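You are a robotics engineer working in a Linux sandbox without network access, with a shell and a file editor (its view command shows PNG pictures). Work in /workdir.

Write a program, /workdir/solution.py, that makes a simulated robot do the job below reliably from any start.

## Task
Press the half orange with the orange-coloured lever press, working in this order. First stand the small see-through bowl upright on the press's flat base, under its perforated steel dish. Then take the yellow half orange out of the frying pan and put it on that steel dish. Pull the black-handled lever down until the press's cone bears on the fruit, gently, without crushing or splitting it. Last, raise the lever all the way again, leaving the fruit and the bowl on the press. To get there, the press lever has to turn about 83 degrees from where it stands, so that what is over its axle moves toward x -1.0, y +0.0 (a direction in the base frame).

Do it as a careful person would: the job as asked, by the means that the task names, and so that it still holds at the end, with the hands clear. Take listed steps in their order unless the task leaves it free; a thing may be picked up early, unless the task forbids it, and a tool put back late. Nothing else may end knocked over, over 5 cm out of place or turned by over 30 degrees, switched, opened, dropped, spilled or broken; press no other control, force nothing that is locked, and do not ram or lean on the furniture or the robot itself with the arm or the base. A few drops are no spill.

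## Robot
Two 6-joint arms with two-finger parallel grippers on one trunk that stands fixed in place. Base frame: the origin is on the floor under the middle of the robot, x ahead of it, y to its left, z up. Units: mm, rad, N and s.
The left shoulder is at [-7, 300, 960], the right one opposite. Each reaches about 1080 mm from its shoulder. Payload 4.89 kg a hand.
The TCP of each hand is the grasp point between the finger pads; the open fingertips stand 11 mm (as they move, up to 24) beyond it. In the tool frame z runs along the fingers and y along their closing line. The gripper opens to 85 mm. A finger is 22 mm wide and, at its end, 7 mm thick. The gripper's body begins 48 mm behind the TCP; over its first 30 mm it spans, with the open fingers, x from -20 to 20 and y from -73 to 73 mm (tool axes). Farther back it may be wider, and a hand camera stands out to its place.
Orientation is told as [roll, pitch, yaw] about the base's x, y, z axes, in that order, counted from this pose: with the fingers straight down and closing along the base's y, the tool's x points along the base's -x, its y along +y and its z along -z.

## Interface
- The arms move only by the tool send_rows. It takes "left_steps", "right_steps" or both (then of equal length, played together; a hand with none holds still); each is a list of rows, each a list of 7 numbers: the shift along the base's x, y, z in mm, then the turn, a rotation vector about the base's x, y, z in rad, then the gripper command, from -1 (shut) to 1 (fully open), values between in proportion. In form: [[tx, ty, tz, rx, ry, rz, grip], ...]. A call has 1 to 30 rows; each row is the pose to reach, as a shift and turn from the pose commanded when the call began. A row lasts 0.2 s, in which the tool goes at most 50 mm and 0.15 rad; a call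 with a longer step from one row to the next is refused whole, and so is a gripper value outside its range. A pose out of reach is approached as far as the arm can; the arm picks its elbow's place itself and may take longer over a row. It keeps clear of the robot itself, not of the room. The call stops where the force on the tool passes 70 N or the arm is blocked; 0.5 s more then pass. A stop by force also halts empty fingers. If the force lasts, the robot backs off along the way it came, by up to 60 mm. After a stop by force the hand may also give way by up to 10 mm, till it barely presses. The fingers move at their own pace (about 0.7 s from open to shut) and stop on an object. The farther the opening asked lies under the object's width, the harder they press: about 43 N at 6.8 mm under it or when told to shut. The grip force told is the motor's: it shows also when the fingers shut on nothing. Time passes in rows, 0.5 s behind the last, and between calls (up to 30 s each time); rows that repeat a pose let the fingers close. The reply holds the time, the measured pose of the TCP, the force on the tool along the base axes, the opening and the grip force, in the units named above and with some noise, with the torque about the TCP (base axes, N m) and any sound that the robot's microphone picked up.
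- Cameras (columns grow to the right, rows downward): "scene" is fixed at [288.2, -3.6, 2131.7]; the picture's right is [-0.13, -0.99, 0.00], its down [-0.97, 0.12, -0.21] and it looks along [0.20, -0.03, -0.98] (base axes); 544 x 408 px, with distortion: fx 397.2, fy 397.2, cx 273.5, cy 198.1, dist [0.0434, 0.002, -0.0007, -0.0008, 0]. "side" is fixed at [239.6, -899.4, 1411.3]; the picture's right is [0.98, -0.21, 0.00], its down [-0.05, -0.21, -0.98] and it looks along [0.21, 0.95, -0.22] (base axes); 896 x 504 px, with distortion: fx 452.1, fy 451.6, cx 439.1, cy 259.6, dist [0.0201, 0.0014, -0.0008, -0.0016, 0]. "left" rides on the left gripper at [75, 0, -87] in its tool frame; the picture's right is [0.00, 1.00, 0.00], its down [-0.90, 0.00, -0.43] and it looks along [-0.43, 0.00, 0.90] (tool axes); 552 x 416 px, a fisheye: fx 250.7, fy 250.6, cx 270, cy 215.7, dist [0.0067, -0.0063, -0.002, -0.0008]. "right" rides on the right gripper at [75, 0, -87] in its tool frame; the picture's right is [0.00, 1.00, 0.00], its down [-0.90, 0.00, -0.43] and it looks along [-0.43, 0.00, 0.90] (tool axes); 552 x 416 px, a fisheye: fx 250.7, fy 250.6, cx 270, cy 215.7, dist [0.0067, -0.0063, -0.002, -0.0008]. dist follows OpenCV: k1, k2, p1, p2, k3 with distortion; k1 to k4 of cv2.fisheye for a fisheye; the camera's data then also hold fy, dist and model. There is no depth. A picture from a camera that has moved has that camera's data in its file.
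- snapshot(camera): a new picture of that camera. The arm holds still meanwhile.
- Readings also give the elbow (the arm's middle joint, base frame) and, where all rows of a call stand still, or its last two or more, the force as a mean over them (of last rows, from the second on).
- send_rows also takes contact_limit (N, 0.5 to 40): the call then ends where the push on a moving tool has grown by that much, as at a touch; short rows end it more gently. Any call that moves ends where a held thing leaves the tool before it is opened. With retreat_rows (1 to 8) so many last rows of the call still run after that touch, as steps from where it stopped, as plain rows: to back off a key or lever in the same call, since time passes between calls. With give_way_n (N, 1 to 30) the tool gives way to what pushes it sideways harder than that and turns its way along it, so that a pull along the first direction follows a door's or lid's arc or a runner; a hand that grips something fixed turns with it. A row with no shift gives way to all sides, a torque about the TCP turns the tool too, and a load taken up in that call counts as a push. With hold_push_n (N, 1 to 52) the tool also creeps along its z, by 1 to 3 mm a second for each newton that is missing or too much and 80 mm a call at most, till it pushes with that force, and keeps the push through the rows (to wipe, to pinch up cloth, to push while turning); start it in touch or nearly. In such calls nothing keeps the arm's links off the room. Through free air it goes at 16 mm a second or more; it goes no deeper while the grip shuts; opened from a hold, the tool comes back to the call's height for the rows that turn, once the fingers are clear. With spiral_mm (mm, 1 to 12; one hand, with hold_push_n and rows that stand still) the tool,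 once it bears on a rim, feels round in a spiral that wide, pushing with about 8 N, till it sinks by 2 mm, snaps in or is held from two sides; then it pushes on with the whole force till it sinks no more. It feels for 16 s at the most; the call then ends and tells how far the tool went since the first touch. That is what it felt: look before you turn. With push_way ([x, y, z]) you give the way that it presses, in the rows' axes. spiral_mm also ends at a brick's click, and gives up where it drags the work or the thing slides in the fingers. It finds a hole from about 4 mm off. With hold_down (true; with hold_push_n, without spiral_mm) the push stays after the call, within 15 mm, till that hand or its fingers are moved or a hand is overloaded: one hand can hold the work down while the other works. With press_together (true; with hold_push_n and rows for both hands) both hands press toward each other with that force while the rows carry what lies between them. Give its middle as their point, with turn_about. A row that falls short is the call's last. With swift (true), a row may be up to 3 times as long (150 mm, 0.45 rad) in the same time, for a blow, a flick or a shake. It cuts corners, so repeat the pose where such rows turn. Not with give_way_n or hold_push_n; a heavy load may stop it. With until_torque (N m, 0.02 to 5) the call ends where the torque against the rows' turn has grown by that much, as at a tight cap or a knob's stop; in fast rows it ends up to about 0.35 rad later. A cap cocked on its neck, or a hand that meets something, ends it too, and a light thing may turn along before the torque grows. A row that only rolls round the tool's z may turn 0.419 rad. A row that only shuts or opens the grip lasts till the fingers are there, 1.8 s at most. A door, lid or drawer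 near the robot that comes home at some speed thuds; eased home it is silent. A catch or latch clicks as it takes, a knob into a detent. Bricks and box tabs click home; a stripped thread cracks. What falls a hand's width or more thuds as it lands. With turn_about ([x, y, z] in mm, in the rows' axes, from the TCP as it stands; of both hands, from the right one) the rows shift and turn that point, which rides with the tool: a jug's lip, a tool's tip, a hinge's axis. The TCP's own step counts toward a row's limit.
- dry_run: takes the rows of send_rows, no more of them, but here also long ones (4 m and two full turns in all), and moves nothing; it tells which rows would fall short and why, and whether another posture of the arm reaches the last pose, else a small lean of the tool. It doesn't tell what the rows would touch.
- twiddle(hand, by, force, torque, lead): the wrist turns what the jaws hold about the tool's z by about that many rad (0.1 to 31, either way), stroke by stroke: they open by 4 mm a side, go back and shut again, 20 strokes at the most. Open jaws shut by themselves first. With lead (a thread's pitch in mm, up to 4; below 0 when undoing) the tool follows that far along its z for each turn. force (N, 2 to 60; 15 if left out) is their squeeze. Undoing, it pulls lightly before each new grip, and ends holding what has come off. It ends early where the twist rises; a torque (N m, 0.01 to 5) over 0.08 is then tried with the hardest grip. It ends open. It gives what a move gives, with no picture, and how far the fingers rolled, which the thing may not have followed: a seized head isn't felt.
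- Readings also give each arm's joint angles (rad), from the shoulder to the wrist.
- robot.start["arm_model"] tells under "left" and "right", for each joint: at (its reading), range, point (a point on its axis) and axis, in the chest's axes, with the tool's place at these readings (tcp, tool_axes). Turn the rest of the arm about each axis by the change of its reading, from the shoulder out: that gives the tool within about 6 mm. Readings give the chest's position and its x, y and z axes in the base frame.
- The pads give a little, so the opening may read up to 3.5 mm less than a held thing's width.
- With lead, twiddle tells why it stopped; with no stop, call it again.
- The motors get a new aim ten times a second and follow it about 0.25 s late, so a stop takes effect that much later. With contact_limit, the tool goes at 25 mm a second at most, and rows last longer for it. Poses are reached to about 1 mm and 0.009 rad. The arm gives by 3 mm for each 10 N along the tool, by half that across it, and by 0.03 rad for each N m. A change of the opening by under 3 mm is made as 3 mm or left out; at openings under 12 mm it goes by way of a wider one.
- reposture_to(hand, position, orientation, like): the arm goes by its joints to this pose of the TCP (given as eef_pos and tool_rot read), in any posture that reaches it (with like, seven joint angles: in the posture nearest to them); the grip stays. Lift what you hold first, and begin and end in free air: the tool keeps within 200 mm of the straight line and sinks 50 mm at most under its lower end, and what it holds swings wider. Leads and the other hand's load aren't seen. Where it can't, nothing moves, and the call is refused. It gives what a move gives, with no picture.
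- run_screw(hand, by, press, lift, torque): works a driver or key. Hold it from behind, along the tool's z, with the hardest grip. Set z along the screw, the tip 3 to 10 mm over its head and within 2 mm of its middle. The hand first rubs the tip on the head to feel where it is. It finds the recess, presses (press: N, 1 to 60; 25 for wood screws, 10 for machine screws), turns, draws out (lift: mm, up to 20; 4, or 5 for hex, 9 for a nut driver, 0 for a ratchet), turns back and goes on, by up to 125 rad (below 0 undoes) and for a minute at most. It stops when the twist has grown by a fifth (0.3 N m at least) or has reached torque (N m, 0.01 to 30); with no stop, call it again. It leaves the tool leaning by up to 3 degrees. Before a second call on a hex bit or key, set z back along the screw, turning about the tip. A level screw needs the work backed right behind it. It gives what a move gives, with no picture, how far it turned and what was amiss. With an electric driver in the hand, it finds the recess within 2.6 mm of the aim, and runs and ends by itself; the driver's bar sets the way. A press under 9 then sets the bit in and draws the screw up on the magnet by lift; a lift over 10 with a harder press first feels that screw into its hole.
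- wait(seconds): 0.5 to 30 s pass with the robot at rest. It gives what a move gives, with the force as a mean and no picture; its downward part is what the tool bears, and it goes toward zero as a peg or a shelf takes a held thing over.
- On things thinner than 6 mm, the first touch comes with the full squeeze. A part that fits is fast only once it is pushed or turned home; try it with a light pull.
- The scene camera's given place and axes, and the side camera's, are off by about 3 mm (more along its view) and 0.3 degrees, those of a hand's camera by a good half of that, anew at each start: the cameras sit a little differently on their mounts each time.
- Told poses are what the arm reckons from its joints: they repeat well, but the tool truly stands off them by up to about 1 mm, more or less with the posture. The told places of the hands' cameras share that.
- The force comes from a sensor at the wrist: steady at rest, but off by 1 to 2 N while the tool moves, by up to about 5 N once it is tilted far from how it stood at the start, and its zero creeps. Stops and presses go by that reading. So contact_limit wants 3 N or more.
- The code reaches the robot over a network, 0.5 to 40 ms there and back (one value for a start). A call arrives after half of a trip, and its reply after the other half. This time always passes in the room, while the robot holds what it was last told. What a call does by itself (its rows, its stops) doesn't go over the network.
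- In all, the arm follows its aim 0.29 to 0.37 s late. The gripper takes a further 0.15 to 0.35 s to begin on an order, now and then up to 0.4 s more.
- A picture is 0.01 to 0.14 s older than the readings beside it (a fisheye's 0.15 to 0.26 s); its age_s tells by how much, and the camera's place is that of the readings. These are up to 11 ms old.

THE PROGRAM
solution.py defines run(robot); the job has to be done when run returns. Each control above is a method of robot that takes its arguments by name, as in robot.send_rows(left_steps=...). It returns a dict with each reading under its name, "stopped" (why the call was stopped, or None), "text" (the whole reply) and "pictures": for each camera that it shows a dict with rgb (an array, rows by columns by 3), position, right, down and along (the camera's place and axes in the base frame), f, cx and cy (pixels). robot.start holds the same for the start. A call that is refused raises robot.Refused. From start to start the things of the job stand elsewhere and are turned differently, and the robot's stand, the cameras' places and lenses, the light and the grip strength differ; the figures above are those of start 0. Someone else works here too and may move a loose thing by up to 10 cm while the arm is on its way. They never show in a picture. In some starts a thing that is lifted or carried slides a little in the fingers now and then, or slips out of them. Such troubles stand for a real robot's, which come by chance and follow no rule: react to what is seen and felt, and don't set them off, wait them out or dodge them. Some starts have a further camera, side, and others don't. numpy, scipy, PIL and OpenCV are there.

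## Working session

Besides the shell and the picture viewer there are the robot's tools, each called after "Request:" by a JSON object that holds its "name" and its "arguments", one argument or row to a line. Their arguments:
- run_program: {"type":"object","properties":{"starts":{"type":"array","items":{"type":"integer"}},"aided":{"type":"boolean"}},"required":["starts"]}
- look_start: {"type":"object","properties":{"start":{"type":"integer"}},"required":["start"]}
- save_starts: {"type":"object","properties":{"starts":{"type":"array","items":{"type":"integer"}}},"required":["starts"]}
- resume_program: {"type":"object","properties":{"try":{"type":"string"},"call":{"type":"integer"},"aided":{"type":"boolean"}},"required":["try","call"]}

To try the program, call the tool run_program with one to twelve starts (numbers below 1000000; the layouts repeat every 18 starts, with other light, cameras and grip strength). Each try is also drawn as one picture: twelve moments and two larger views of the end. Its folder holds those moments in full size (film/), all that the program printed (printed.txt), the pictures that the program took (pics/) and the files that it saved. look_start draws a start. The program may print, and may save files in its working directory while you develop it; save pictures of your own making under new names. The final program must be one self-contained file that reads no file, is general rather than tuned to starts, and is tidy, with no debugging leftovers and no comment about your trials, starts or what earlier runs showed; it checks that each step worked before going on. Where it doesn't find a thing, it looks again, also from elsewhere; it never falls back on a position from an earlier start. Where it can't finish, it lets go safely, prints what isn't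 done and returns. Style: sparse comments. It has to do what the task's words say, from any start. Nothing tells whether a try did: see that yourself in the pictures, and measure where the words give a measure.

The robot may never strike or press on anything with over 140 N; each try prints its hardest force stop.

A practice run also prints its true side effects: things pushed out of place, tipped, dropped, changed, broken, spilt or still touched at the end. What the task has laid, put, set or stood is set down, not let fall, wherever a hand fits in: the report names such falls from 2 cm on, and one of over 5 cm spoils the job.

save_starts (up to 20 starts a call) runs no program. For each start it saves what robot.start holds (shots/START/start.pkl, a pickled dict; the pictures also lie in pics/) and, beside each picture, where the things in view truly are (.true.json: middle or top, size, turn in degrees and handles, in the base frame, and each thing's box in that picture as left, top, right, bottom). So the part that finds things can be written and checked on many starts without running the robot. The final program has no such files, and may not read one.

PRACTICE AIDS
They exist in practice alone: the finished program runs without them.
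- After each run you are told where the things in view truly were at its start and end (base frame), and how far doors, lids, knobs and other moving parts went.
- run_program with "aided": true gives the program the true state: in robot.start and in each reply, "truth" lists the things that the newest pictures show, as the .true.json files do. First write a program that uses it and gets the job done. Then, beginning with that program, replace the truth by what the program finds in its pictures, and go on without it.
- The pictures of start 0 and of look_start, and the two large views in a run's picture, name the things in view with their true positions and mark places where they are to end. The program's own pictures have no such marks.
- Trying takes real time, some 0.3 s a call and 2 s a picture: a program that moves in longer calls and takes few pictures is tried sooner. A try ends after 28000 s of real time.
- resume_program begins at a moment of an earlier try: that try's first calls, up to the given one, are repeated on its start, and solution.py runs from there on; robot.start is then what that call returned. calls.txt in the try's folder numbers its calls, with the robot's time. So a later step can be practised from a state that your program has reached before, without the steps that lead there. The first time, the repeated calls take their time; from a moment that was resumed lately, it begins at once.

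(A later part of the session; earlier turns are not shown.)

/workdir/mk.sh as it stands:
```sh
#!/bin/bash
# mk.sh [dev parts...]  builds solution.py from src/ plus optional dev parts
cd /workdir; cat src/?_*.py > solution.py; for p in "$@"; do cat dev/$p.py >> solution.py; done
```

Request:
{"name": "run_program", "arguments": {
  "starts": [200,201,202,203,204,205,206,207,208,209,210,211]
}}

```text
start 200: the program ran to its end; ended at 227 s after 96 calls; force stops 0; side effects: none; picture: runs/051_start200/film.png
truly, at the start (base frame, mm): clear bowl middle [827.0, -51.0, 884.0], turned 12.0 degrees; press foot top [585.0, -160.0, 874.0], turned -90.0 degrees; orange half middle [700.0, 115.0, 1005.0], turned 0.0 degrees; press dish top [590.0, -160.0, 1032.0], turned -90.0 degrees; press lever middle [677.0, -160.0, 1221.0], turned to 95.0 degrees (shut 0.0, open 95.0); ginger root middle [713.0, -289.0, 1574.0], turned 60.0 degrees; steel plate middle [750.0, -300.0, 1570.0], turned 0.0 degrees
truly, at the end (base frame, mm): clear bowl middle [577.0, -159.0, 897.0], turned -38.0 degrees; press foot top [585.0, -160.0, 874.0], turned -90.0 degrees; orange half middle [586.0, -159.0, 1048.0], turned -40.0 degrees; press dish top [590.0, -160.0, 1032.0], turned -90.0 degrees; press lever middle [677.0, -160.0, 1221.0], turned to 95.0 degrees (shut 0.0, open 95.0); citrus press middle [605.0, -160.0, 976.0], turned -90.0 degrees; frying pan middle [645.0, 163.0, 1016.0], turned 142.0 degrees; right stove knob middle [525.0, 155.0, 911.0], turned to 0.0 degrees (shut 0.0, open 160.0); salt bowl lid middle [872.0, -195.0, 939.0], turned 0.0 degrees; salt bowl middle [872.0, -195.0, 891.0], turned 0.0 degrees
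truly, parts that move: press lever turns from 0 (shut) to 95 (open) degrees: 95 at the start, 8.9 to 95 on the way, 95 at the end; right stove knob turns from 0 (shut) to 160 (open) degrees: 0 at the start, 0 to 0 on the way, 0 at the end

start 201: the program ran to its end; ended at 225 s after 88 calls; force stops 0; side effects: none; picture: runs/051_start201/film.png
truly, at the start (base frame, mm): clear bowl middle [763.0, -4.0, 883.0], turned 2.0 degrees; press foot top [535.0, -110.0, 874.0], turned -90.0 degrees; orange half middle [650.0, 165.0, 1005.0], turned 0.0 degrees; press dish top [540.0, -110.0, 1032.0], turned -90.0 degrees; press lever middle [627.0, -110.0, 1221.0], turned to 95.0 degrees (shut 0.0, open 95.0); steel plate middle [700.0, -250.0, 1570.0], turned 0.0 degrees; yellow-rimmed sieve middle [700.0, -284.0, 1610.0], turned -90.0 degrees
truly, at the end (base frame, mm): clear bowl middle [528.0, -107.0, 897.0], turned -38.0 degrees; press foot top [535.0, -110.0, 874.0], turned -90.0 degrees; orange half middle [539.0, -110.0, 1048.0], turned -38.0 degrees; press dish top [540.0, -110.0, 1032.0], turned -90.0 degrees; press lever middle [627.0, -110.0, 1221.0], turned to 95.0 degrees (shut 0.0, open 95.0); citrus press middle [555.0, -110.0, 976.0], turned -90.0 degrees; frying pan middle [595.0, 212.0, 1016.0], turned 141.0 degrees; right stove knob middle [475.0, 205.0, 911.0], turned to 0.0 degrees (shut 0.0, open 160.0); salt bowl lid middle [822.0, -145.0, 939.0], turned 0.0 degrees; salt bowl middle [822.0, -145.0, 891.0], turned 0.0 degrees
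truly, parts that move: press lever turns from 0 (shut) to 95 (open) degrees: 95 at the start, 9.6 to 95 on the way, 95 at the end; right stove knob turns from 0 (shut) to 160 (open) degrees: 0 at the start, 0 to 0 on the way, 0 at the end

start 202: the program ran to its end; ended at 211 s after 83 calls; force stops 0; side effects: none; picture: runs/051_start202/film.png
truly, at the start (base frame, mm): clear bowl middle [775.0, -1.0, 883.0], turned 1.0 degrees; press foot top [485.0, -110.0, 874.0], turned -90.0 degrees; orange half middle [600.0, 165.0, 1005.0], turned 0.0 degrees; press dish top [490.0, -110.0, 1032.0], turned -90.0 degrees; press lever middle [577.0, -110.0, 1221.0], turned to 95.0 degrees (shut 0.0, open 95.0); ginger root middle [613.0, -239.0, 1574.0], turned 60.0 degrees; steel plate middle [650.0, -250.0, 1570.0], turned 0.0 degrees; yellow-rimmed sieve middle [650.0, -284.0, 1610.0], turned -90.0 degrees
truly, at the end (base frame, mm): clear bowl middle [478.0, -109.0, 897.0], turned -38.0 degrees; press foot top [485.0, -110.0, 874.0], turned -90.0 degrees; orange half middle [489.0, -112.0, 1048.0], turned -40.0 degrees; press dish top [490.0, -110.0, 1032.0], turned -90.0 degrees; press lever middle [577.0, -110.0, 1221.0], turned to 95.0 degrees (shut 0.0, open 95.0); citrus press middle [505.0, -110.0, 976.0], turned -90.0 degrees; frying pan middle [543.0, 212.0, 1016.0], turned 141.0 degrees; right stove knob middle [425.0, 205.0, 911.0], turned to 0.0 degrees (shut 0.0, open 160.0); salt bowl lid middle [772.0, -145.0, 939.0], turned 0.0 degrees; salt bowl middle [772.0, -145.0, 891.0], turned 0.0 degrees
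truly, parts that move: press lever turns from 0 (shut) to 95 (open) degrees: 95 at the start, 9.5 to 95 on the way, 95 at the end; right stove knob turns from 0 (shut) to 160 (open) degrees: 0 at the start, 0 to 0 on the way, 0 at the end

start 203: the program ran to its end; ended at 194 s after 89 calls; force stops 0; side effects: orange half tipped; orange half was let fall 4 cm into its place; picture: runs/051_start203/film.png
truly, at the start (base frame, mm): clear bowl middle [774.0, 1.0, 883.0], turned 102.0 degrees; press foot top [485.0, -110.0, 874.0], turned -90.0 degrees; orange half middle [600.0, 165.0, 1005.0], turned 0.0 degrees; press dish top [490.0, -110.0, 1032.0], turned -90.0 degrees; press lever middle [577.0, -110.0, 1221.0], turned to 95.0 degrees (shut 0.0, open 95.0); ginger root middle [613.0, -239.0, 1574.0], turned 60.0 degrees; steel plate middle [650.0, -250.0, 1570.0], turned 0.0 degrees; yellow-rimmed sieve middle [650.0, -284.0, 1610.0], turned -90.0 degrees
truly, at the end (base frame, mm): clear bowl middle [476.0, -109.0, 897.0], turned 62.0 degrees; press foot top [485.0, -110.0, 874.0], turned -90.0 degrees; orange half middle [595.0, 141.0, 1005.0], turned 178.0 degrees; press dish top [490.0, -110.0, 1032.0], turned -90.0 degrees; press lever middle [577.0, -110.0, 1221.0], turned to 95.0 degrees (shut 0.0, open 95.0); citrus press middle [505.0, -110.0, 976.0], turned -90.0 degrees; frying pan middle [544.0, 212.0, 1016.0], turned 141.0 degrees; right stove knob middle [425.0, 205.0, 911.0], turned to 0.0 degrees (shut 0.0, open 160.0); salt bowl lid middle [772.0, -145.0, 939.0], turned 0.0 degrees; salt bowl middle [772.0, -145.0, 891.0], turned 0.0 degrees
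truly, parts that move: press lever turns from 0 (shut) to 95 (open) degrees: 95 at the start, 95 to 95 on the way, 95 at the end; right stove knob turns from 0 (shut) to 160 (open) degrees: 0 at the start, 0 to 0 on the way, 0 at the end; big red cooker switch turns from 0 (shut) to 22 (open) degrees: 0 at the start, 0 to 0 on the way, 0 at the end
Not done: put the fruit on the dish; press the fruit and raise the lever; leave bowl and fruit on the press (the fruit is not to be seen)

start 204: the program ran to its end; ended at 217 s after 84 calls; force stops 0; side effects: none; picture: runs/051_start204/film.png
truly, at the start (base frame, mm): clear bowl middle [782.0, -1.0, 883.0], turned -175.0 degrees; press foot top [535.0, -110.0, 874.0], turned -90.0 degrees; orange half middle [650.0, 165.0, 1005.0], turned 0.0 degrees; press dish top [540.0, -110.0, 1032.0], turned -90.0 degrees; press lever middle [627.0, -110.0, 1221.0], turned to 95.0 degrees (shut 0.0, open 95.0); ginger root middle [663.0, -239.0, 1574.0], turned 60.0 degrees; steel plate middle [700.0, -250.0, 1570.0], turned 0.0 degrees; yellow-rimmed sieve middle [700.0, -284.0, 1610.0], turned -90.0 degrees
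truly, at the end (base frame, mm): clear bowl middle [531.0, -111.0, 897.0], turned 136.0 degrees; press foot top [535.0, -110.0, 874.0], turned -90.0 degrees; orange half middle [538.0, -111.0, 1048.0], turned -40.0 degrees; press dish top [540.0, -110.0, 1032.0], turned -90.0 degrees; press lever middle [627.0, -110.0, 1221.0], turned to 95.0 degrees (shut 0.0, open 95.0); citrus press middle [555.0, -110.0, 976.0], turned -90.0 degrees; frying pan middle [595.0, 210.0, 1016.0], turned 141.0 degrees; right stove knob middle [475.0, 205.0, 911.0], turned to 0.0 degrees (shut 0.0, open 160.0); salt bowl lid middle [822.0, -145.0, 939.0], turned 0.0 degrees; salt bowl middle [822.0, -145.0, 891.0], turned 0.0 degrees
truly, parts that move: press lever turns from 0 (shut) to 95 (open) degrees: 95 at the start, 9.4 to 95 on the way, 95 at the end; right stove knob turns from 0 (shut) to 160 (open) degrees: 0 at the start, 0 to 0 on the way, 0 at the end

start 205: the program ran to its end; ended at 223 s after 89 calls; force stops 0; side effects: none; picture: runs/051_start205/film.png
truly, at the start (base frame, mm): clear bowl middle [771.0, -104.0, 883.0], turned 98.0 degrees; press foot top [535.0, -210.0, 874.0], turned -90.0 degrees; orange half middle [650.0, 65.0, 1005.0], turned 0.0 degrees; press dish top [540.0, -210.0, 1032.0], turned -90.0 degrees; press lever middle [627.0, -210.0, 1221.0], turned to 95.0 degrees (shut 0.0, open 95.0); ginger root middle [663.0, -339.0, 1574.0], turned 60.0 degrees; steel plate middle [700.0, -350.0, 1570.0], turned 0.0 degrees; yellow-rimmed sieve middle [700.0, -384.0, 1610.0], turned -90.0 degrees
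truly, at the end (base frame, mm): clear bowl middle [527.0, -213.0, 897.0], turned 55.0 degrees; press foot top [535.0, -210.0, 874.0], turned -90.0 degrees; orange half middle [539.0, -210.0, 1048.0], turned -41.0 degrees; press dish top [540.0, -210.0, 1032.0], turned -90.0 degrees; press lever middle [627.0, -210.0, 1221.0], turned to 95.0 degrees (shut 0.0, open 95.0); citrus press middle [555.0, -210.0, 976.0], turned -90.0 degrees; frying pan middle [594.0, 112.0, 1016.0], turned 141.0 degrees; right stove knob middle [475.0, 105.0, 911.0], turned to 0.0 degrees (shut 0.0, open 160.0); salt bowl lid middle [822.0, -245.0, 939.0], turned 0.0 degrees; salt bowl middle [822.0, -245.0, 891.0], turned 0.0 degrees
truly, parts that move: press lever turns from 0 (shut) to 95 (open) degrees: 95 at the start, 9.4 to 95 on the way, 95 at the end; right stove knob turns from 0 (shut) to 160 (open) degrees: 0 at the start, 0 to 0 on the way, 0 at the end

start 206: the program ran to its end; ended at 236 s after 94 calls; force stops 0; side effects: none; picture: runs/051_start206/film.png
truly, at the start (base frame, mm): clear bowl middle [719.0, -5.0, 883.0], turned -7.0 degrees; press foot top [485.0, -110.0, 874.0], turned -90.0 degrees; orange half middle [600.0, 165.0, 1005.0], turned 0.0 degrees; press dish top [490.0, -110.0, 1032.0], turned -90.0 degrees; press lever middle [577.0, -110.0, 1221.0], turned to 95.0 degrees (shut 0.0, open 95.0); ginger root middle [613.0, -239.0, 1574.0], turned 60.0 degrees; steel plate middle [650.0, -250.0, 1570.0], turned 0.0 degrees; yellow-rimmed sieve middle [650.0, -284.0, 1610.0], turned -90.0 degrees
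truly, at the end (base frame, mm): clear bowl middle [475.0, -109.0, 897.0], turned -59.0 degrees; press foot top [485.0, -110.0, 874.0], turned -90.0 degrees; orange half middle [486.0, -110.0, 1048.0], turned -40.0 degrees; press dish top [490.0, -110.0, 1032.0], turned -90.0 degrees; press lever middle [577.0, -110.0, 1221.0], turned to 95.0 degrees (shut 0.0, open 95.0); citrus press middle [505.0, -110.0, 976.0], turned -90.0 degrees; frying pan middle [543.0, 209.0, 1016.0], turned 141.0 degrees; right stove knob middle [425.0, 205.0, 911.0], turned to 0.0 degrees (shut 0.0, open 160.0); salt bowl lid middle [772.0, -145.0, 939.0], turned 0.0 degrees; salt bowl middle [772.0, -145.0, 891.0], turned 0.0 degrees
truly, parts that move: press lever turns from 0 (shut) to 95 (open) degrees: 95 at the start, 8.9 to 95 on the way, 95 at the end; right stove knob turns from 0 (shut) to 160 (open) degrees: 0 at the start, 0 to 0 on the way, 0 at the end

start 207: the program ran to its end; ended at 291 s after 122 calls; force stops 0; side effects: none; picture: runs/051_start207/film.png
truly, at the start (base frame, mm): clear bowl middle [798.0, -55.0, 883.0], turned 83.0 degrees; press foot top [585.0, -160.0, 874.0], turned -90.0 degrees; orange half middle [700.0, 115.0, 1005.0], turned 0.0 degrees; press dish top [590.0, -160.0, 1032.0], turned -90.0 degrees; press lever middle [677.0, -160.0, 1221.0], turned to 95.0 degrees (shut 0.0, open 95.0); ginger root middle [713.0, -289.0, 1574.0], turned 60.0 degrees; steel plate middle [750.0, -300.0, 1570.0], turned 0.0 degrees
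truly, at the end (base frame, mm): clear bowl middle [579.0, -162.0, 897.0], turned 41.0 degrees; press foot top [585.0, -160.0, 874.0], turned -90.0 degrees; orange half middle [587.0, -160.0, 1048.0], turned -44.0 degrees; press dish top [590.0, -160.0, 1032.0], turned -90.0 degrees; press lever middle [677.0, -160.0, 1221.0], turned to 95.0 degrees (shut 0.0, open 95.0); citrus press middle [605.0, -160.0, 976.0], turned -90.0 degrees; frying pan middle [652.0, 158.0, 1016.0], turned 142.0 degrees; right stove knob middle [525.0, 155.0, 911.0], turned to 0.0 degrees (shut 0.0, open 160.0); salt bowl lid middle [872.0, -195.0, 939.0], turned 0.0 degrees; salt bowl middle [872.0, -195.0, 891.0], turned 0.0 degrees
truly, parts that move: press lever turns from 0 (shut) to 95 (open) degrees: 95 at the start, 9.1 to 95 on the way, 95 at the end; right stove knob turns from 0 (shut) to 160 (open) degrees: 0 at the start, 0 to 0 on the way, 0 at the end; big red cooker switch turns from 0 (shut) to 22 (open) degrees: 0 at the start, 0 to 0 on the way, 0 at the end

start 208: the program ran to its end; ended at 220 s after 85 calls; force stops 0; side effects: none; picture: runs/051_start208/film.png
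truly, at the start (base frame, mm): clear bowl middle [727.0, -53.0, 883.0], turned 163.0 degrees; press foot top [485.0, -160.0, 874.0], turned -90.0 degrees; orange half middle [600.0, 115.0, 1005.0], turned 0.0 degrees; press dish top [490.0, -160.0, 1032.0], turned -90.0 degrees; press lever middle [577.0, -160.0, 1221.0], turned to 95.0 degrees (shut 0.0, open 95.0); ginger root middle [613.0, -289.0, 1574.0], turned 60.0 degrees; steel plate middle [650.0, -300.0, 1570.0], turned 0.0 degrees; yellow-rimmed sieve middle [650.0, -334.0, 1610.0], turned -90.0 degrees
truly, at the end (base frame, mm): clear bowl middle [478.0, -161.0, 897.0], turned 111.0 degrees; press foot top [485.0, -160.0, 874.0], turned -90.0 degrees; orange half middle [489.0, -161.0, 1048.0], turned -41.0 degrees; press dish top [490.0, -160.0, 1032.0], turned -90.0 degrees; press lever middle [577.0, -160.0, 1221.0], turned to 95.0 degrees (shut 0.0, open 95.0); citrus press middle [505.0, -160.0, 976.0], turned -90.0 degrees; frying pan middle [544.0, 161.0, 1016.0], turned 141.0 degrees; right stove knob middle [425.0, 155.0, 911.0], turned to 0.0 degrees (shut 0.0, open 160.0); salt bowl lid middle [772.0, -195.0, 939.0], turned 0.0 degrees; salt bowl middle [772.0, -195.0, 891.0], turned 0.0 degrees
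truly, parts that move: press lever turns from 0 (shut) to 95 (open) degrees: 95 at the start, 9.4 to 95 on the way, 95 at the end; right stove knob turns from 0 (shut) to 160 (open) degrees: 0 at the start, 0 to 0 on the way, 0 at the end

start 209: the program ran to its end; ended at 284 s after 119 calls; force stops 0; side effects: none; picture: runs/051_start209/film.png
truly, at the start (base frame, mm): clear bowl middle [729.0, -63.0, 883.0], turned -179.0 degrees; press foot top [485.0, -160.0, 874.0], turned -90.0 degrees; orange half middle [600.0, 115.0, 1005.0], turned 0.0 degrees; press dish top [490.0, -160.0, 1032.0], turned -90.0 degrees; press lever middle [577.0, -160.0, 1221.0], turned to 95.0 degrees (shut 0.0, open 95.0); ginger root middle [613.0, -289.0, 1574.0], turned 60.0 degrees; steel plate middle [650.0, -300.0, 1570.0], turned 0.0 degrees; yellow-rimmed sieve middle [650.0, -334.0, 1610.0], turned -90.0 degrees
truly, at the end (base frame, mm): clear bowl middle [476.0, -156.0, 897.0], turned -35.0 degrees; press foot top [485.0, -160.0, 874.0], turned -90.0 degrees; orange half middle [487.0, -159.0, 1048.0], turned -40.0 degrees; press dish top [490.0, -160.0, 1032.0], turned -90.0 degrees; press lever middle [577.0, -160.0, 1221.0], turned to 95.0 degrees (shut 0.0, open 95.0); citrus press middle [505.0, -160.0, 976.0], turned -90.0 degrees; frying pan middle [559.0, 159.0, 1016.0], turned 142.0 degrees; right stove knob middle [425.0, 155.0, 911.0], turned to 0.0 degrees (shut 0.0, open 160.0); salt bowl lid middle [772.0, -195.0, 939.0], turned 0.0 degrees; salt bowl middle [772.0, -195.0, 891.0], turned 0.0 degrees
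truly, parts that move: press lever turns from 0 (shut) to 95 (open) degrees: 95 at the start, 9.3 to 95 on the way, 95 at the end; right stove knob turns from 0 (shut) to 160 (open) degrees: 0 at the start, 0 to 0 on the way, 0 at the end; big red cooker switch turns from 0 (shut) to 22 (open) degrees: 0 at the start, 0 to 0 on the way, 0 at the end

start 210: the program ran to its end; ended at 221 s after 89 calls; force stops 0; side effects: none; picture: runs/051_start210/film.png
truly, at the start (base frame, mm): clear bowl middle [805.0, -122.0, 883.0], turned 0.0 degrees; press foot top [535.0, -210.0, 874.0], turned -90.0 degrees; orange half middle [650.0, 65.0, 1005.0], turned 0.0 degrees; press dish top [540.0, -210.0, 1032.0], turned -90.0 degrees; press lever middle [627.0, -210.0, 1221.0], turned to 95.0 degrees (shut 0.0, open 95.0); ginger root middle [663.0, -339.0, 1574.0], turned 60.0 degrees; steel plate middle [700.0, -350.0, 1570.0], turned 0.0 degrees; yellow-rimmed sieve middle [700.0, -384.0, 1610.0], turned -90.0 degrees
truly, at the end (base frame, mm): clear bowl middle [528.0, -209.0, 897.0], turned -33.0 degrees; press foot top [535.0, -210.0, 874.0], turned -90.0 degrees; orange half middle [537.0, -210.0, 1048.0], turned -40.0 degrees; press dish top [540.0, -210.0, 1032.0], turned -90.0 degrees; press lever middle [627.0, -210.0, 1221.0], turned to 95.0 degrees (shut 0.0, open 95.0); citrus press middle [555.0, -210.0, 976.0], turned -90.0 degrees; frying pan middle [592.0, 114.0, 1016.0], turned 141.0 degrees; right stove knob middle [475.0, 105.0, 911.0], turned to 0.0 degrees (shut 0.0, open 160.0); salt bowl lid middle [822.0, -245.0, 939.0], turned 0.0 degrees; salt bowl middle [822.0, -245.0, 891.0], turned 0.0 degrees
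truly, parts that move: press lever turns from 0 (shut) to 95 (open) degrees: 95 at the start, 9.1 to 95 on the way, 95 at the end; right stove knob turns from 0 (shut) to 160 (open) degrees: 0 at the start, 0 to 0 on the way, 0 at the end

start 211: the program ran to its end; ended at 215 s after 87 calls; force stops 0; side effects: none; picture: runs/051_start211/film.png
truly, at the start (base frame, mm): clear bowl middle [855.0, -72.0, 883.0], turned 0.0 degrees; press foot top [585.0, -160.0, 874.0], turned -90.0 degrees; orange half middle [700.0, 115.0, 1005.0], turned 0.0 degrees; press dish top [590.0, -160.0, 1032.0], turned -90.0 degrees; press lever middle [677.0, -160.0, 1221.0], turned to 95.0 degrees (shut 0.0, open 95.0); ginger root middle [713.0, -289.0, 1574.0], turned 60.0 degrees
truly, at the end (base frame, mm): clear bowl middle [577.0, -160.0, 897.0], turned -33.0 degrees; press foot top [585.0, -160.0, 874.0], turned -90.0 degrees; orange half middle [588.0, -160.0, 1048.0], turned -39.0 degrees; press dish top [590.0, -160.0, 1032.0], turned -90.0 degrees; press lever middle [677.0, -160.0, 1221.0], turned to 95.0 degrees (shut 0.0, open 95.0); citrus press middle [605.0, -160.0, 976.0], turned -90.0 degrees; frying pan middle [646.0, 161.0, 1016.0], turned 141.0 degrees; right stove knob middle [525.0, 155.0, 911.0], turned to 0.0 degrees (shut 0.0, open 160.0); salt bowl lid middle [872.0, -195.0, 939.0], turned 0.0 degrees; salt bowl middle [872.0, -195.0, 891.0], turned 0.0 degrees
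truly, parts that move: press lever turns from 0 (shut) to 95 (open) degrees: 95 at the start, 9.4 to 95 on the way, 95 at the end; right stove knob turns from 0 (shut) to 160 (open) degrees: 0 at the start, 0 to 0 on the way, 0 at the end
```

View /workdir/runs/051_start203/film.png

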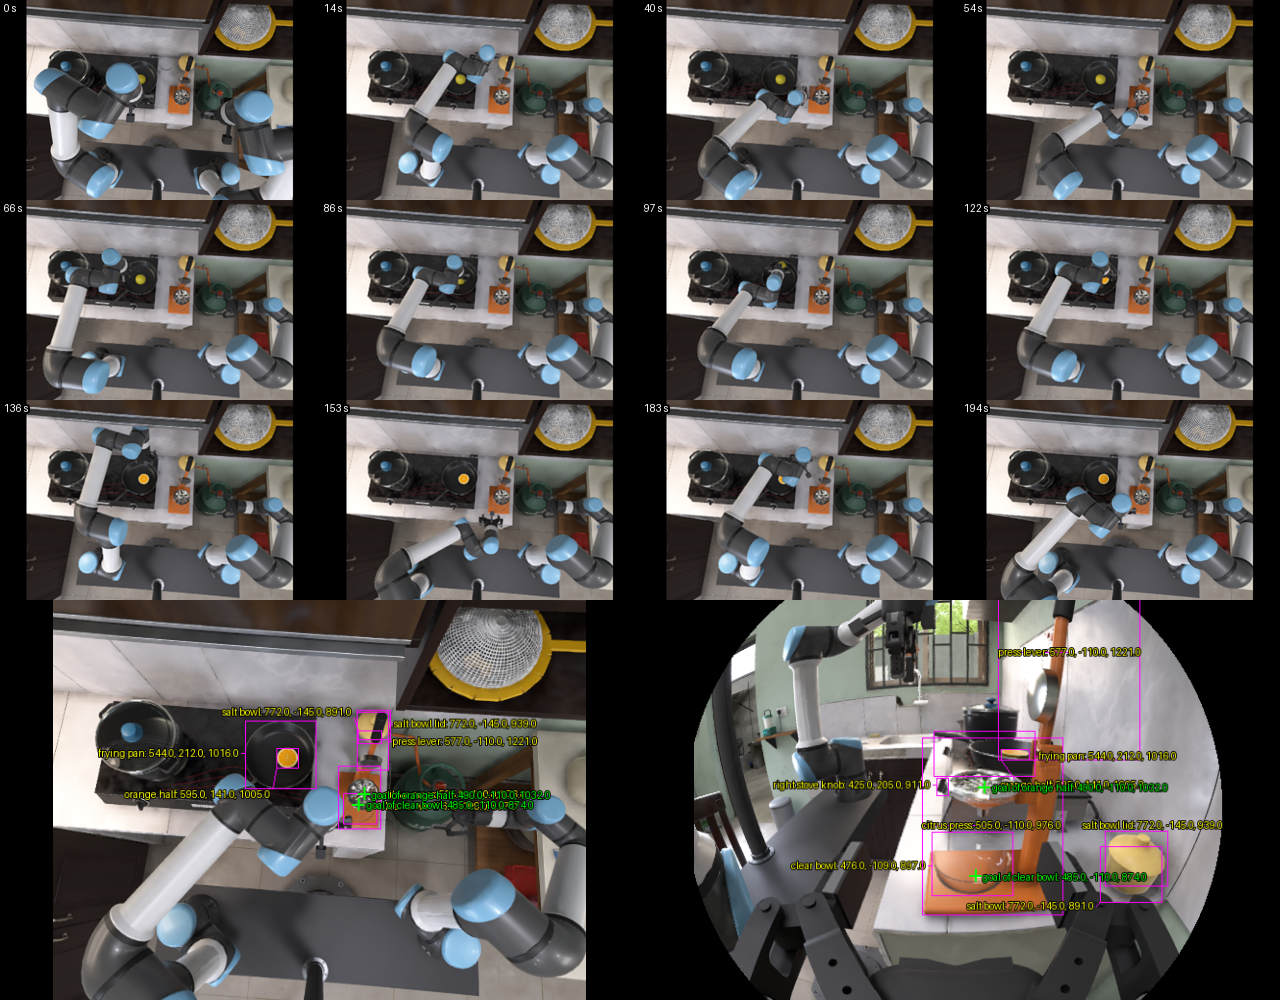

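```bash
cd /workdir && cp solution.py sol_v3.py && cat runs/051_start203/calls.txt && ls runs/051_start203/pics && cat runs/051_start203/printed.txt; cat pics.py; cat dev/log.py
```

```text
1 6.6 s send_rows
2 6.6 s snapshot
3 9.7 s send_rows
4 9.7 s snapshot
5 14.2 s send_rows
6 14.2 s snapshot
7 16.9 s send_rows
8 21.0 s send_rows
9 21.0 s snapshot
10 24.7 s send_rows
11 26.8 s send_rows
12 28.7 s send_rows
13 39.8 s send_rows
14 47.2 s send_rows
15 50.3 s send_rows
16 52.0 s send_rows
17 53.9 s send_rows
18 57.8 s send_rows
19 59.0 s send_rows
20 61.0 s send_rows
21 61.0 s snapshot
22 65.5 s send_rows
23 65.5 s snapshot
24 68.1 s send_rows
25 71.4 s send_rows
26 71.4 s snapshot
27 74.0 s send_rows
28 75.5 s send_rows
29 80.7 s send_rows
30 81.8 s send_rows
31 83.5 s send_rows
32 84.8 s send_rows
33 86.3 s send_rows
34 92.2 s send_rows
35 95.1 s send_rows
36 96.2 s send_rows
37 97.3 s send_rows
38 98.4 s send_rows
39 99.8 s send_rows
40 102.5 s send_rows
41 104.2 s send_rows
42 105.9 s send_rows
43 107.4 s send_rows
44 113.9 s send_rows
45 115.2 s send_rows
46 116.8 s send_rows
47 118.3 s send_rows
48 119.8 s send_rows
49 121.7 s send_rows
50 124.2 s send_rows
51 125.7 s send_rows
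52 125.7 s snapshot
53 128.7 s send_rows
54 128.7 s snapshot
55 131.2 s send_rows
56 133.7 s send_rows
57 133.7 s snapshot
58 136.0 s send_rows
59 136.0 s snapshot
60 138.6 s send_rows
61 138.6 s snapshot
62 141.4 s send_rows
63 141.4 s snapshot
64 145.5 s send_rows
65 145.5 s snapshot
66 150.9 s send_rows
67 151.0 s snapshot
68 153.3 s send_rows
69 157.7 s send_rows
70 157.7 s snapshot
71 160.3 s send_rows
72 160.3 s snapshot
73 163.1 s send_rows
74 163.2 s snapshot
75 166.1 s send_rows
76 166.1 s snapshot
77 170.5 s send_rows
78 170.5 s snapshot
79 172.8 s send_rows
80 176.2 s send_rows
81 177.9 s send_rows
82 177.9 s snapshot
83 179.8 s send_rows
84 183.4 s send_rows
85 186.9 s send_rows
86 186.9 s snapshot
87 190.9 s send_rows
88 190.9 s snapshot
89 193.9 s send_rows
000_left.json
000_left.png
000_right.json
000_right.png
000_scene.json
000_scene.png
000_side.json
000_side.png
003_right.json
003_right.png
005_left.json
005_left.png
008_left.json
008_left.png
012_left.json
012_left.png
029_left.json
029_left.png
032_left.json
032_left.png
036_left.json
036_left.png
069_left.json
069_left.png
072_left.json
072_left.png
075_left.json
075_left.png
078_left.json
078_left.png
080_left.json
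080_left.png
082_left.json
082_left.png
085_left.json
085_left.png
087_left.json
087_left.png
091_left.json
091_left.png
093_left.json
093_left.png
096_left.json
096_left.png
098_left.json
098_left.png
100_left.json
100_left.png
105_left.json
105_left.png
110_left.json
110_left.png
112_left.json
112_left.png
Not done: put the fruit on the dish; press the fruit and raise the lever; leave bowl and fruit on the press (the fruit is not to be seen)
import sys,pickle,cv2,numpy as np
# pics.py cols scale run_start:idx,idx ...  -> v/a.jpg
c,sc=int(sys.argv[1]),float(sys.argv[2]); ims=[]
for a in sys.argv[3:]:
    r,ix=a.split(':'); r=r.replace('_','_start'); L=pickle.load(open(f'runs/{r}/log.pkl','rb'))
    for i in ix.split(','):
        im=cv2.imdecode(L[int(i)]['png'],1)[...,::-1]; im=cv2.resize(im,(int(552*sc),int(416*sc)),interpolation=cv2.INTER_AREA if sc<1 else cv2.INTER_CUBIC)
        cv2.putText(im,f"{r} {i} {L[int(i)]['who']}",(3,14),0,0.45,(0,255,255),1); ims.append(im)
while len(ims)%c: ims.append(ims[0]*0)
cv2.imwrite('v/a.jpg',np.vstack([np.hstack(ims[i:i+c]) for i in range(0,len(ims),c)]),[1,90])


# ---- development logging
import pickle, time
np.set_printoptions(suppress=True, precision=1, linewidth=200)
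LOG = []; CELL = []
import builtins
_f = open('log.txt', 'w')
def print(*a):
    builtins.print(*a, file=_f, flush=True)
    if str(a[0]).startswith(('Not', 'Done')): builtins.print(*a)
def _T(reading): return {t['name']: t for t in reading.get('truth', [])}
_snap, _send, _plan, _init = Cell.snap, Hand.send, Hand.plan, Cell.__init__
class Spy:
    def __init__(s, robot): s.r = robot
    def __getattr__(s, k): return getattr(s.r, k)
    def snapshot(s, **k):
        s.shot = s.r.snapshot(**k); return s.shot
def init(self, robot):
    CELL.append(self); _init(self, Spy(robot))
def snap(self, camera):
    import inspect
    v = _snap(self, camera); T = _T(self.robot.shot); who = inspect.stack()[1].function
    if who == 'look_at': who = inspect.stack()[3].function
    p = dict(v.picture); rgb = p.pop('rgb')
    LOG.append(dict(pic=p, png=cv2.imencode('.png', rgb)[1], truth=T, who=who, camera=camera, frame=(self.frame.origin, self.frame.yaw), pose=(self.hand if camera == 'left' else self.helper).pose,
                    width=self.reading.get(camera + '_width'), clock=self.reading['clock']))
    pickle.dump(LOG, open('log.pkl', 'wb'))
    if 'press dish' in T and len(LOG) in (3, 4): print('  FRAME', self.frame.origin, np.degrees(self.frame.yaw), 'dish in it', self.frame.from_base(np.array(T['press dish']['top'])))
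    print('  SNAP', len(LOG) - 1, camera, who, *[f"{n[:6]} {self.frame.from_base(np.array(T[n]['centre']))} t{T[n]['tilt']}" for n in ('clear bowl', 'orange half') if n in T], T.get('press lever', {}).get('now', ''))
    if who in ('carry_fruit',) and 'orange half' in T: print('  HELD', (self.frame.from_base(np.array(T['orange half']['centre'])) - self.hand.pose[0]) @ self.hand.pose[1], T['orange half']['tilt'])
    return v
def send(self, rows, **o):
    import inspect
    s = _send(self, rows, **o); who = '<'.join(f.function for f in inspect.stack()[1:5] if f.function not in ('play', 'run', '<module>'))
    print(self.read('eef_pos') and '', f"{self.cell.reading['clock']:.0f}", self.name[0], who, np.size(rows) // 6, self.pose[0], 'w', self.read('width'), self.read('gripper_force'), 'F', self.force, (s or '')[28:70])
    return s
def plan(self, start, goal, via=(), wish=None):
    t = time.time(); path = _plan(self, start, goal, via, wish)
    print('  PLAN', goal[0], 'NONE' if path is None else f'{self.clearance(path).min():.1f} mid {self.clearance(path)[len(path[0])//5:-len(path[0])//5].min():.1f} len {len(path[0])*5} top {path[0][:,2].max():.0f}', f'{time.time()-t:.1f}s'); return path
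Cell.snap, Hand.send, Hand.plan, Cell.__init__ = snap, send, plan, init
def _wrap(name):
    f = globals()[name]
    def g(*a):
        t = time.time(); r = f(*a); print('  SEE', name[4:], np.degrees(r).round(1) if name == 'see_lever' and r is not None else r, f'{time.time()-t:.1f}s'); return r
    globals()[name] = g
for _n in ('see_bowl', 'see_fruit', 'see_held_fruit', 'see_pan', 'see_pot', 'see_lever'): _wrap(_n)
```

```bash
cd /workdir && ./mk.sh log; cd runs/051_start203/pics && python - <<'E'
import cv2,numpy as np
ims=[cv2.imread(f) for f in ('036_left.png','069_left.png','072_left.png','075_left.png')]
cv2.imwrite('/workdir/v/a.jpg',np.vstack([np.hstack(ims[:2]),np.hstack(ims[2:])]))
E
```

```text
(no output)
```

Request:
{"name": "run_program", "arguments": {
  "starts": [203,207,209],
  "aided": true
}}

```text
start 203: the program ran to its end; ended at 231 s after 90 calls; force stops 0; side effects: none; picture: runs/052_start203/film.png
truly, at the start (base frame, mm): clear bowl middle [774.0, 1.0, 883.0], turned 102.0 degrees; press foot top [485.0, -110.0, 874.0], turned -90.0 degrees; orange half middle [600.0, 165.0, 1005.0], turned 0.0 degrees; press dish top [490.0, -110.0, 1032.0], turned -90.0 degrees; press lever middle [577.0, -110.0, 1221.0], turned to 95.0 degrees (shut 0.0, open 95.0); ginger root middle [613.0, -239.0, 1574.0], turned 60.0 degrees; steel plate middle [650.0, -250.0, 1570.0], turned 0.0 degrees; yellow-rimmed sieve middle [650.0, -284.0, 1610.0], turned -90.0 degrees
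truly, at the end (base frame, mm): clear bowl middle [476.0, -108.0, 897.0], turned 62.0 degrees; press foot top [485.0, -110.0, 874.0], turned -90.0 degrees; orange half middle [487.0, -111.0, 1048.0], turned -40.0 degrees; press dish top [490.0, -110.0, 1032.0], turned -90.0 degrees; press lever middle [577.0, -110.0, 1221.0], turned to 95.0 degrees (shut 0.0, open 95.0); citrus press middle [505.0, -110.0, 976.0], turned -90.0 degrees; frying pan middle [544.0, 212.0, 1016.0], turned 141.0 degrees; right stove knob middle [425.0, 205.0, 911.0], turned to 0.0 degrees (shut 0.0, open 160.0); salt bowl lid middle [772.0, -145.0, 939.0], turned 0.0 degrees; salt bowl middle [772.0, -145.0, 891.0], turned 0.0 degrees
truly, parts that move: press lever turns from 0 (shut) to 95 (open) degrees: 95 at the start, 9 to 95 on the way, 95 at the end; right stove knob turns from 0 (shut) to 160 (open) degrees: 0 at the start, 0 to 0 on the way, 0 at the end

start 207: the program ran to its end; ended at 246 s after 96 calls; force stops 0; side effects: none; picture: runs/052_start207/film.png
truly, at the start (base frame, mm): clear bowl middle [798.0, -55.0, 883.0], turned 83.0 degrees; press foot top [585.0, -160.0, 874.0], turned -90.0 degrees; orange half middle [700.0, 115.0, 1005.0], turned 0.0 degrees; press dish top [590.0, -160.0, 1032.0], turned -90.0 degrees; press lever middle [677.0, -160.0, 1221.0], turned to 95.0 degrees (shut 0.0, open 95.0); ginger root middle [713.0, -289.0, 1574.0], turned 60.0 degrees; steel plate middle [750.0, -300.0, 1570.0], turned 0.0 degrees
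truly, at the end (base frame, mm): clear bowl middle [582.0, -155.0, 897.0], turned -138.0 degrees; press foot top [585.0, -160.0, 874.0], turned -90.0 degrees; orange half middle [588.0, -159.0, 1048.0], turned -41.0 degrees; press dish top [590.0, -160.0, 1032.0], turned -90.0 degrees; press lever middle [677.0, -160.0, 1221.0], turned to 95.0 degrees (shut 0.0, open 95.0); citrus press middle [605.0, -160.0, 976.0], turned -90.0 degrees; frying pan middle [645.0, 161.0, 1016.0], turned 142.0 degrees; right stove knob middle [525.0, 155.0, 911.0], turned to 0.0 degrees (shut 0.0, open 160.0); salt bowl lid middle [872.0, -195.0, 939.0], turned 0.0 degrees; salt bowl middle [872.0, -195.0, 891.0], turned 0.0 degrees
truly, parts that move: press lever turns from 0 (shut) to 95 (open) degrees: 95 at the start, 9.3 to 95 on the way, 95 at the end; right stove knob turns from 0 (shut) to 160 (open) degrees: 0 at the start, 0 to 0 on the way, 0 at the end

start 209: the program ran to its end; ended at 266 s after 113 calls; force stops 0; side effects: none; picture: runs/052_start209/film.png
truly, at the start (base frame, mm): clear bowl middle [729.0, -63.0, 883.0], turned -179.0 degrees; press foot top [485.0, -160.0, 874.0], turned -90.0 degrees; orange half middle [600.0, 115.0, 1005.0], turned 0.0 degrees; press dish top [490.0, -160.0, 1032.0], turned -90.0 degrees; press lever middle [577.0, -160.0, 1221.0], turned to 95.0 degrees (shut 0.0, open 95.0); ginger root middle [613.0, -289.0, 1574.0], turned 60.0 degrees; steel plate middle [650.0, -300.0, 1570.0], turned 0.0 degrees; yellow-rimmed sieve middle [650.0, -334.0, 1610.0], turned -90.0 degrees
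truly, at the end (base frame, mm): clear bowl middle [475.0, -156.0, 897.0], turned 142.0 degrees; press foot top [485.0, -160.0, 874.0], turned -90.0 degrees; orange half middle [486.0, -160.0, 1048.0], turned -48.0 degrees; press dish top [490.0, -160.0, 1032.0], turned -90.0 degrees; press lever middle [577.0, -160.0, 1221.0], turned to 95.0 degrees (shut 0.0, open 95.0); citrus press middle [505.0, -160.0, 976.0], turned -90.0 degrees; frying pan middle [551.0, 163.0, 1016.0], turned 142.0 degrees; right stove knob middle [425.0, 155.0, 911.0], turned to 0.0 degrees (shut 0.0, open 160.0); salt bowl lid middle [772.0, -195.0, 939.0], turned 0.0 degrees; salt bowl middle [772.0, -195.0, 891.0], turned 0.0 degrees
truly, parts that move: press lever turns from 0 (shut) to 95 (open) degrees: 95 at the start, 9 to 95 on the way, 95 at the end; right stove knob turns from 0 (shut) to 160 (open) degrees: 0 at the start, 0 to 0 on the way, 0 at the end; big red cooker switch turns from 0 (shut) to 22 (open) degrees: 0 at the start, 0 to 0 on the way, 0 at the end
```

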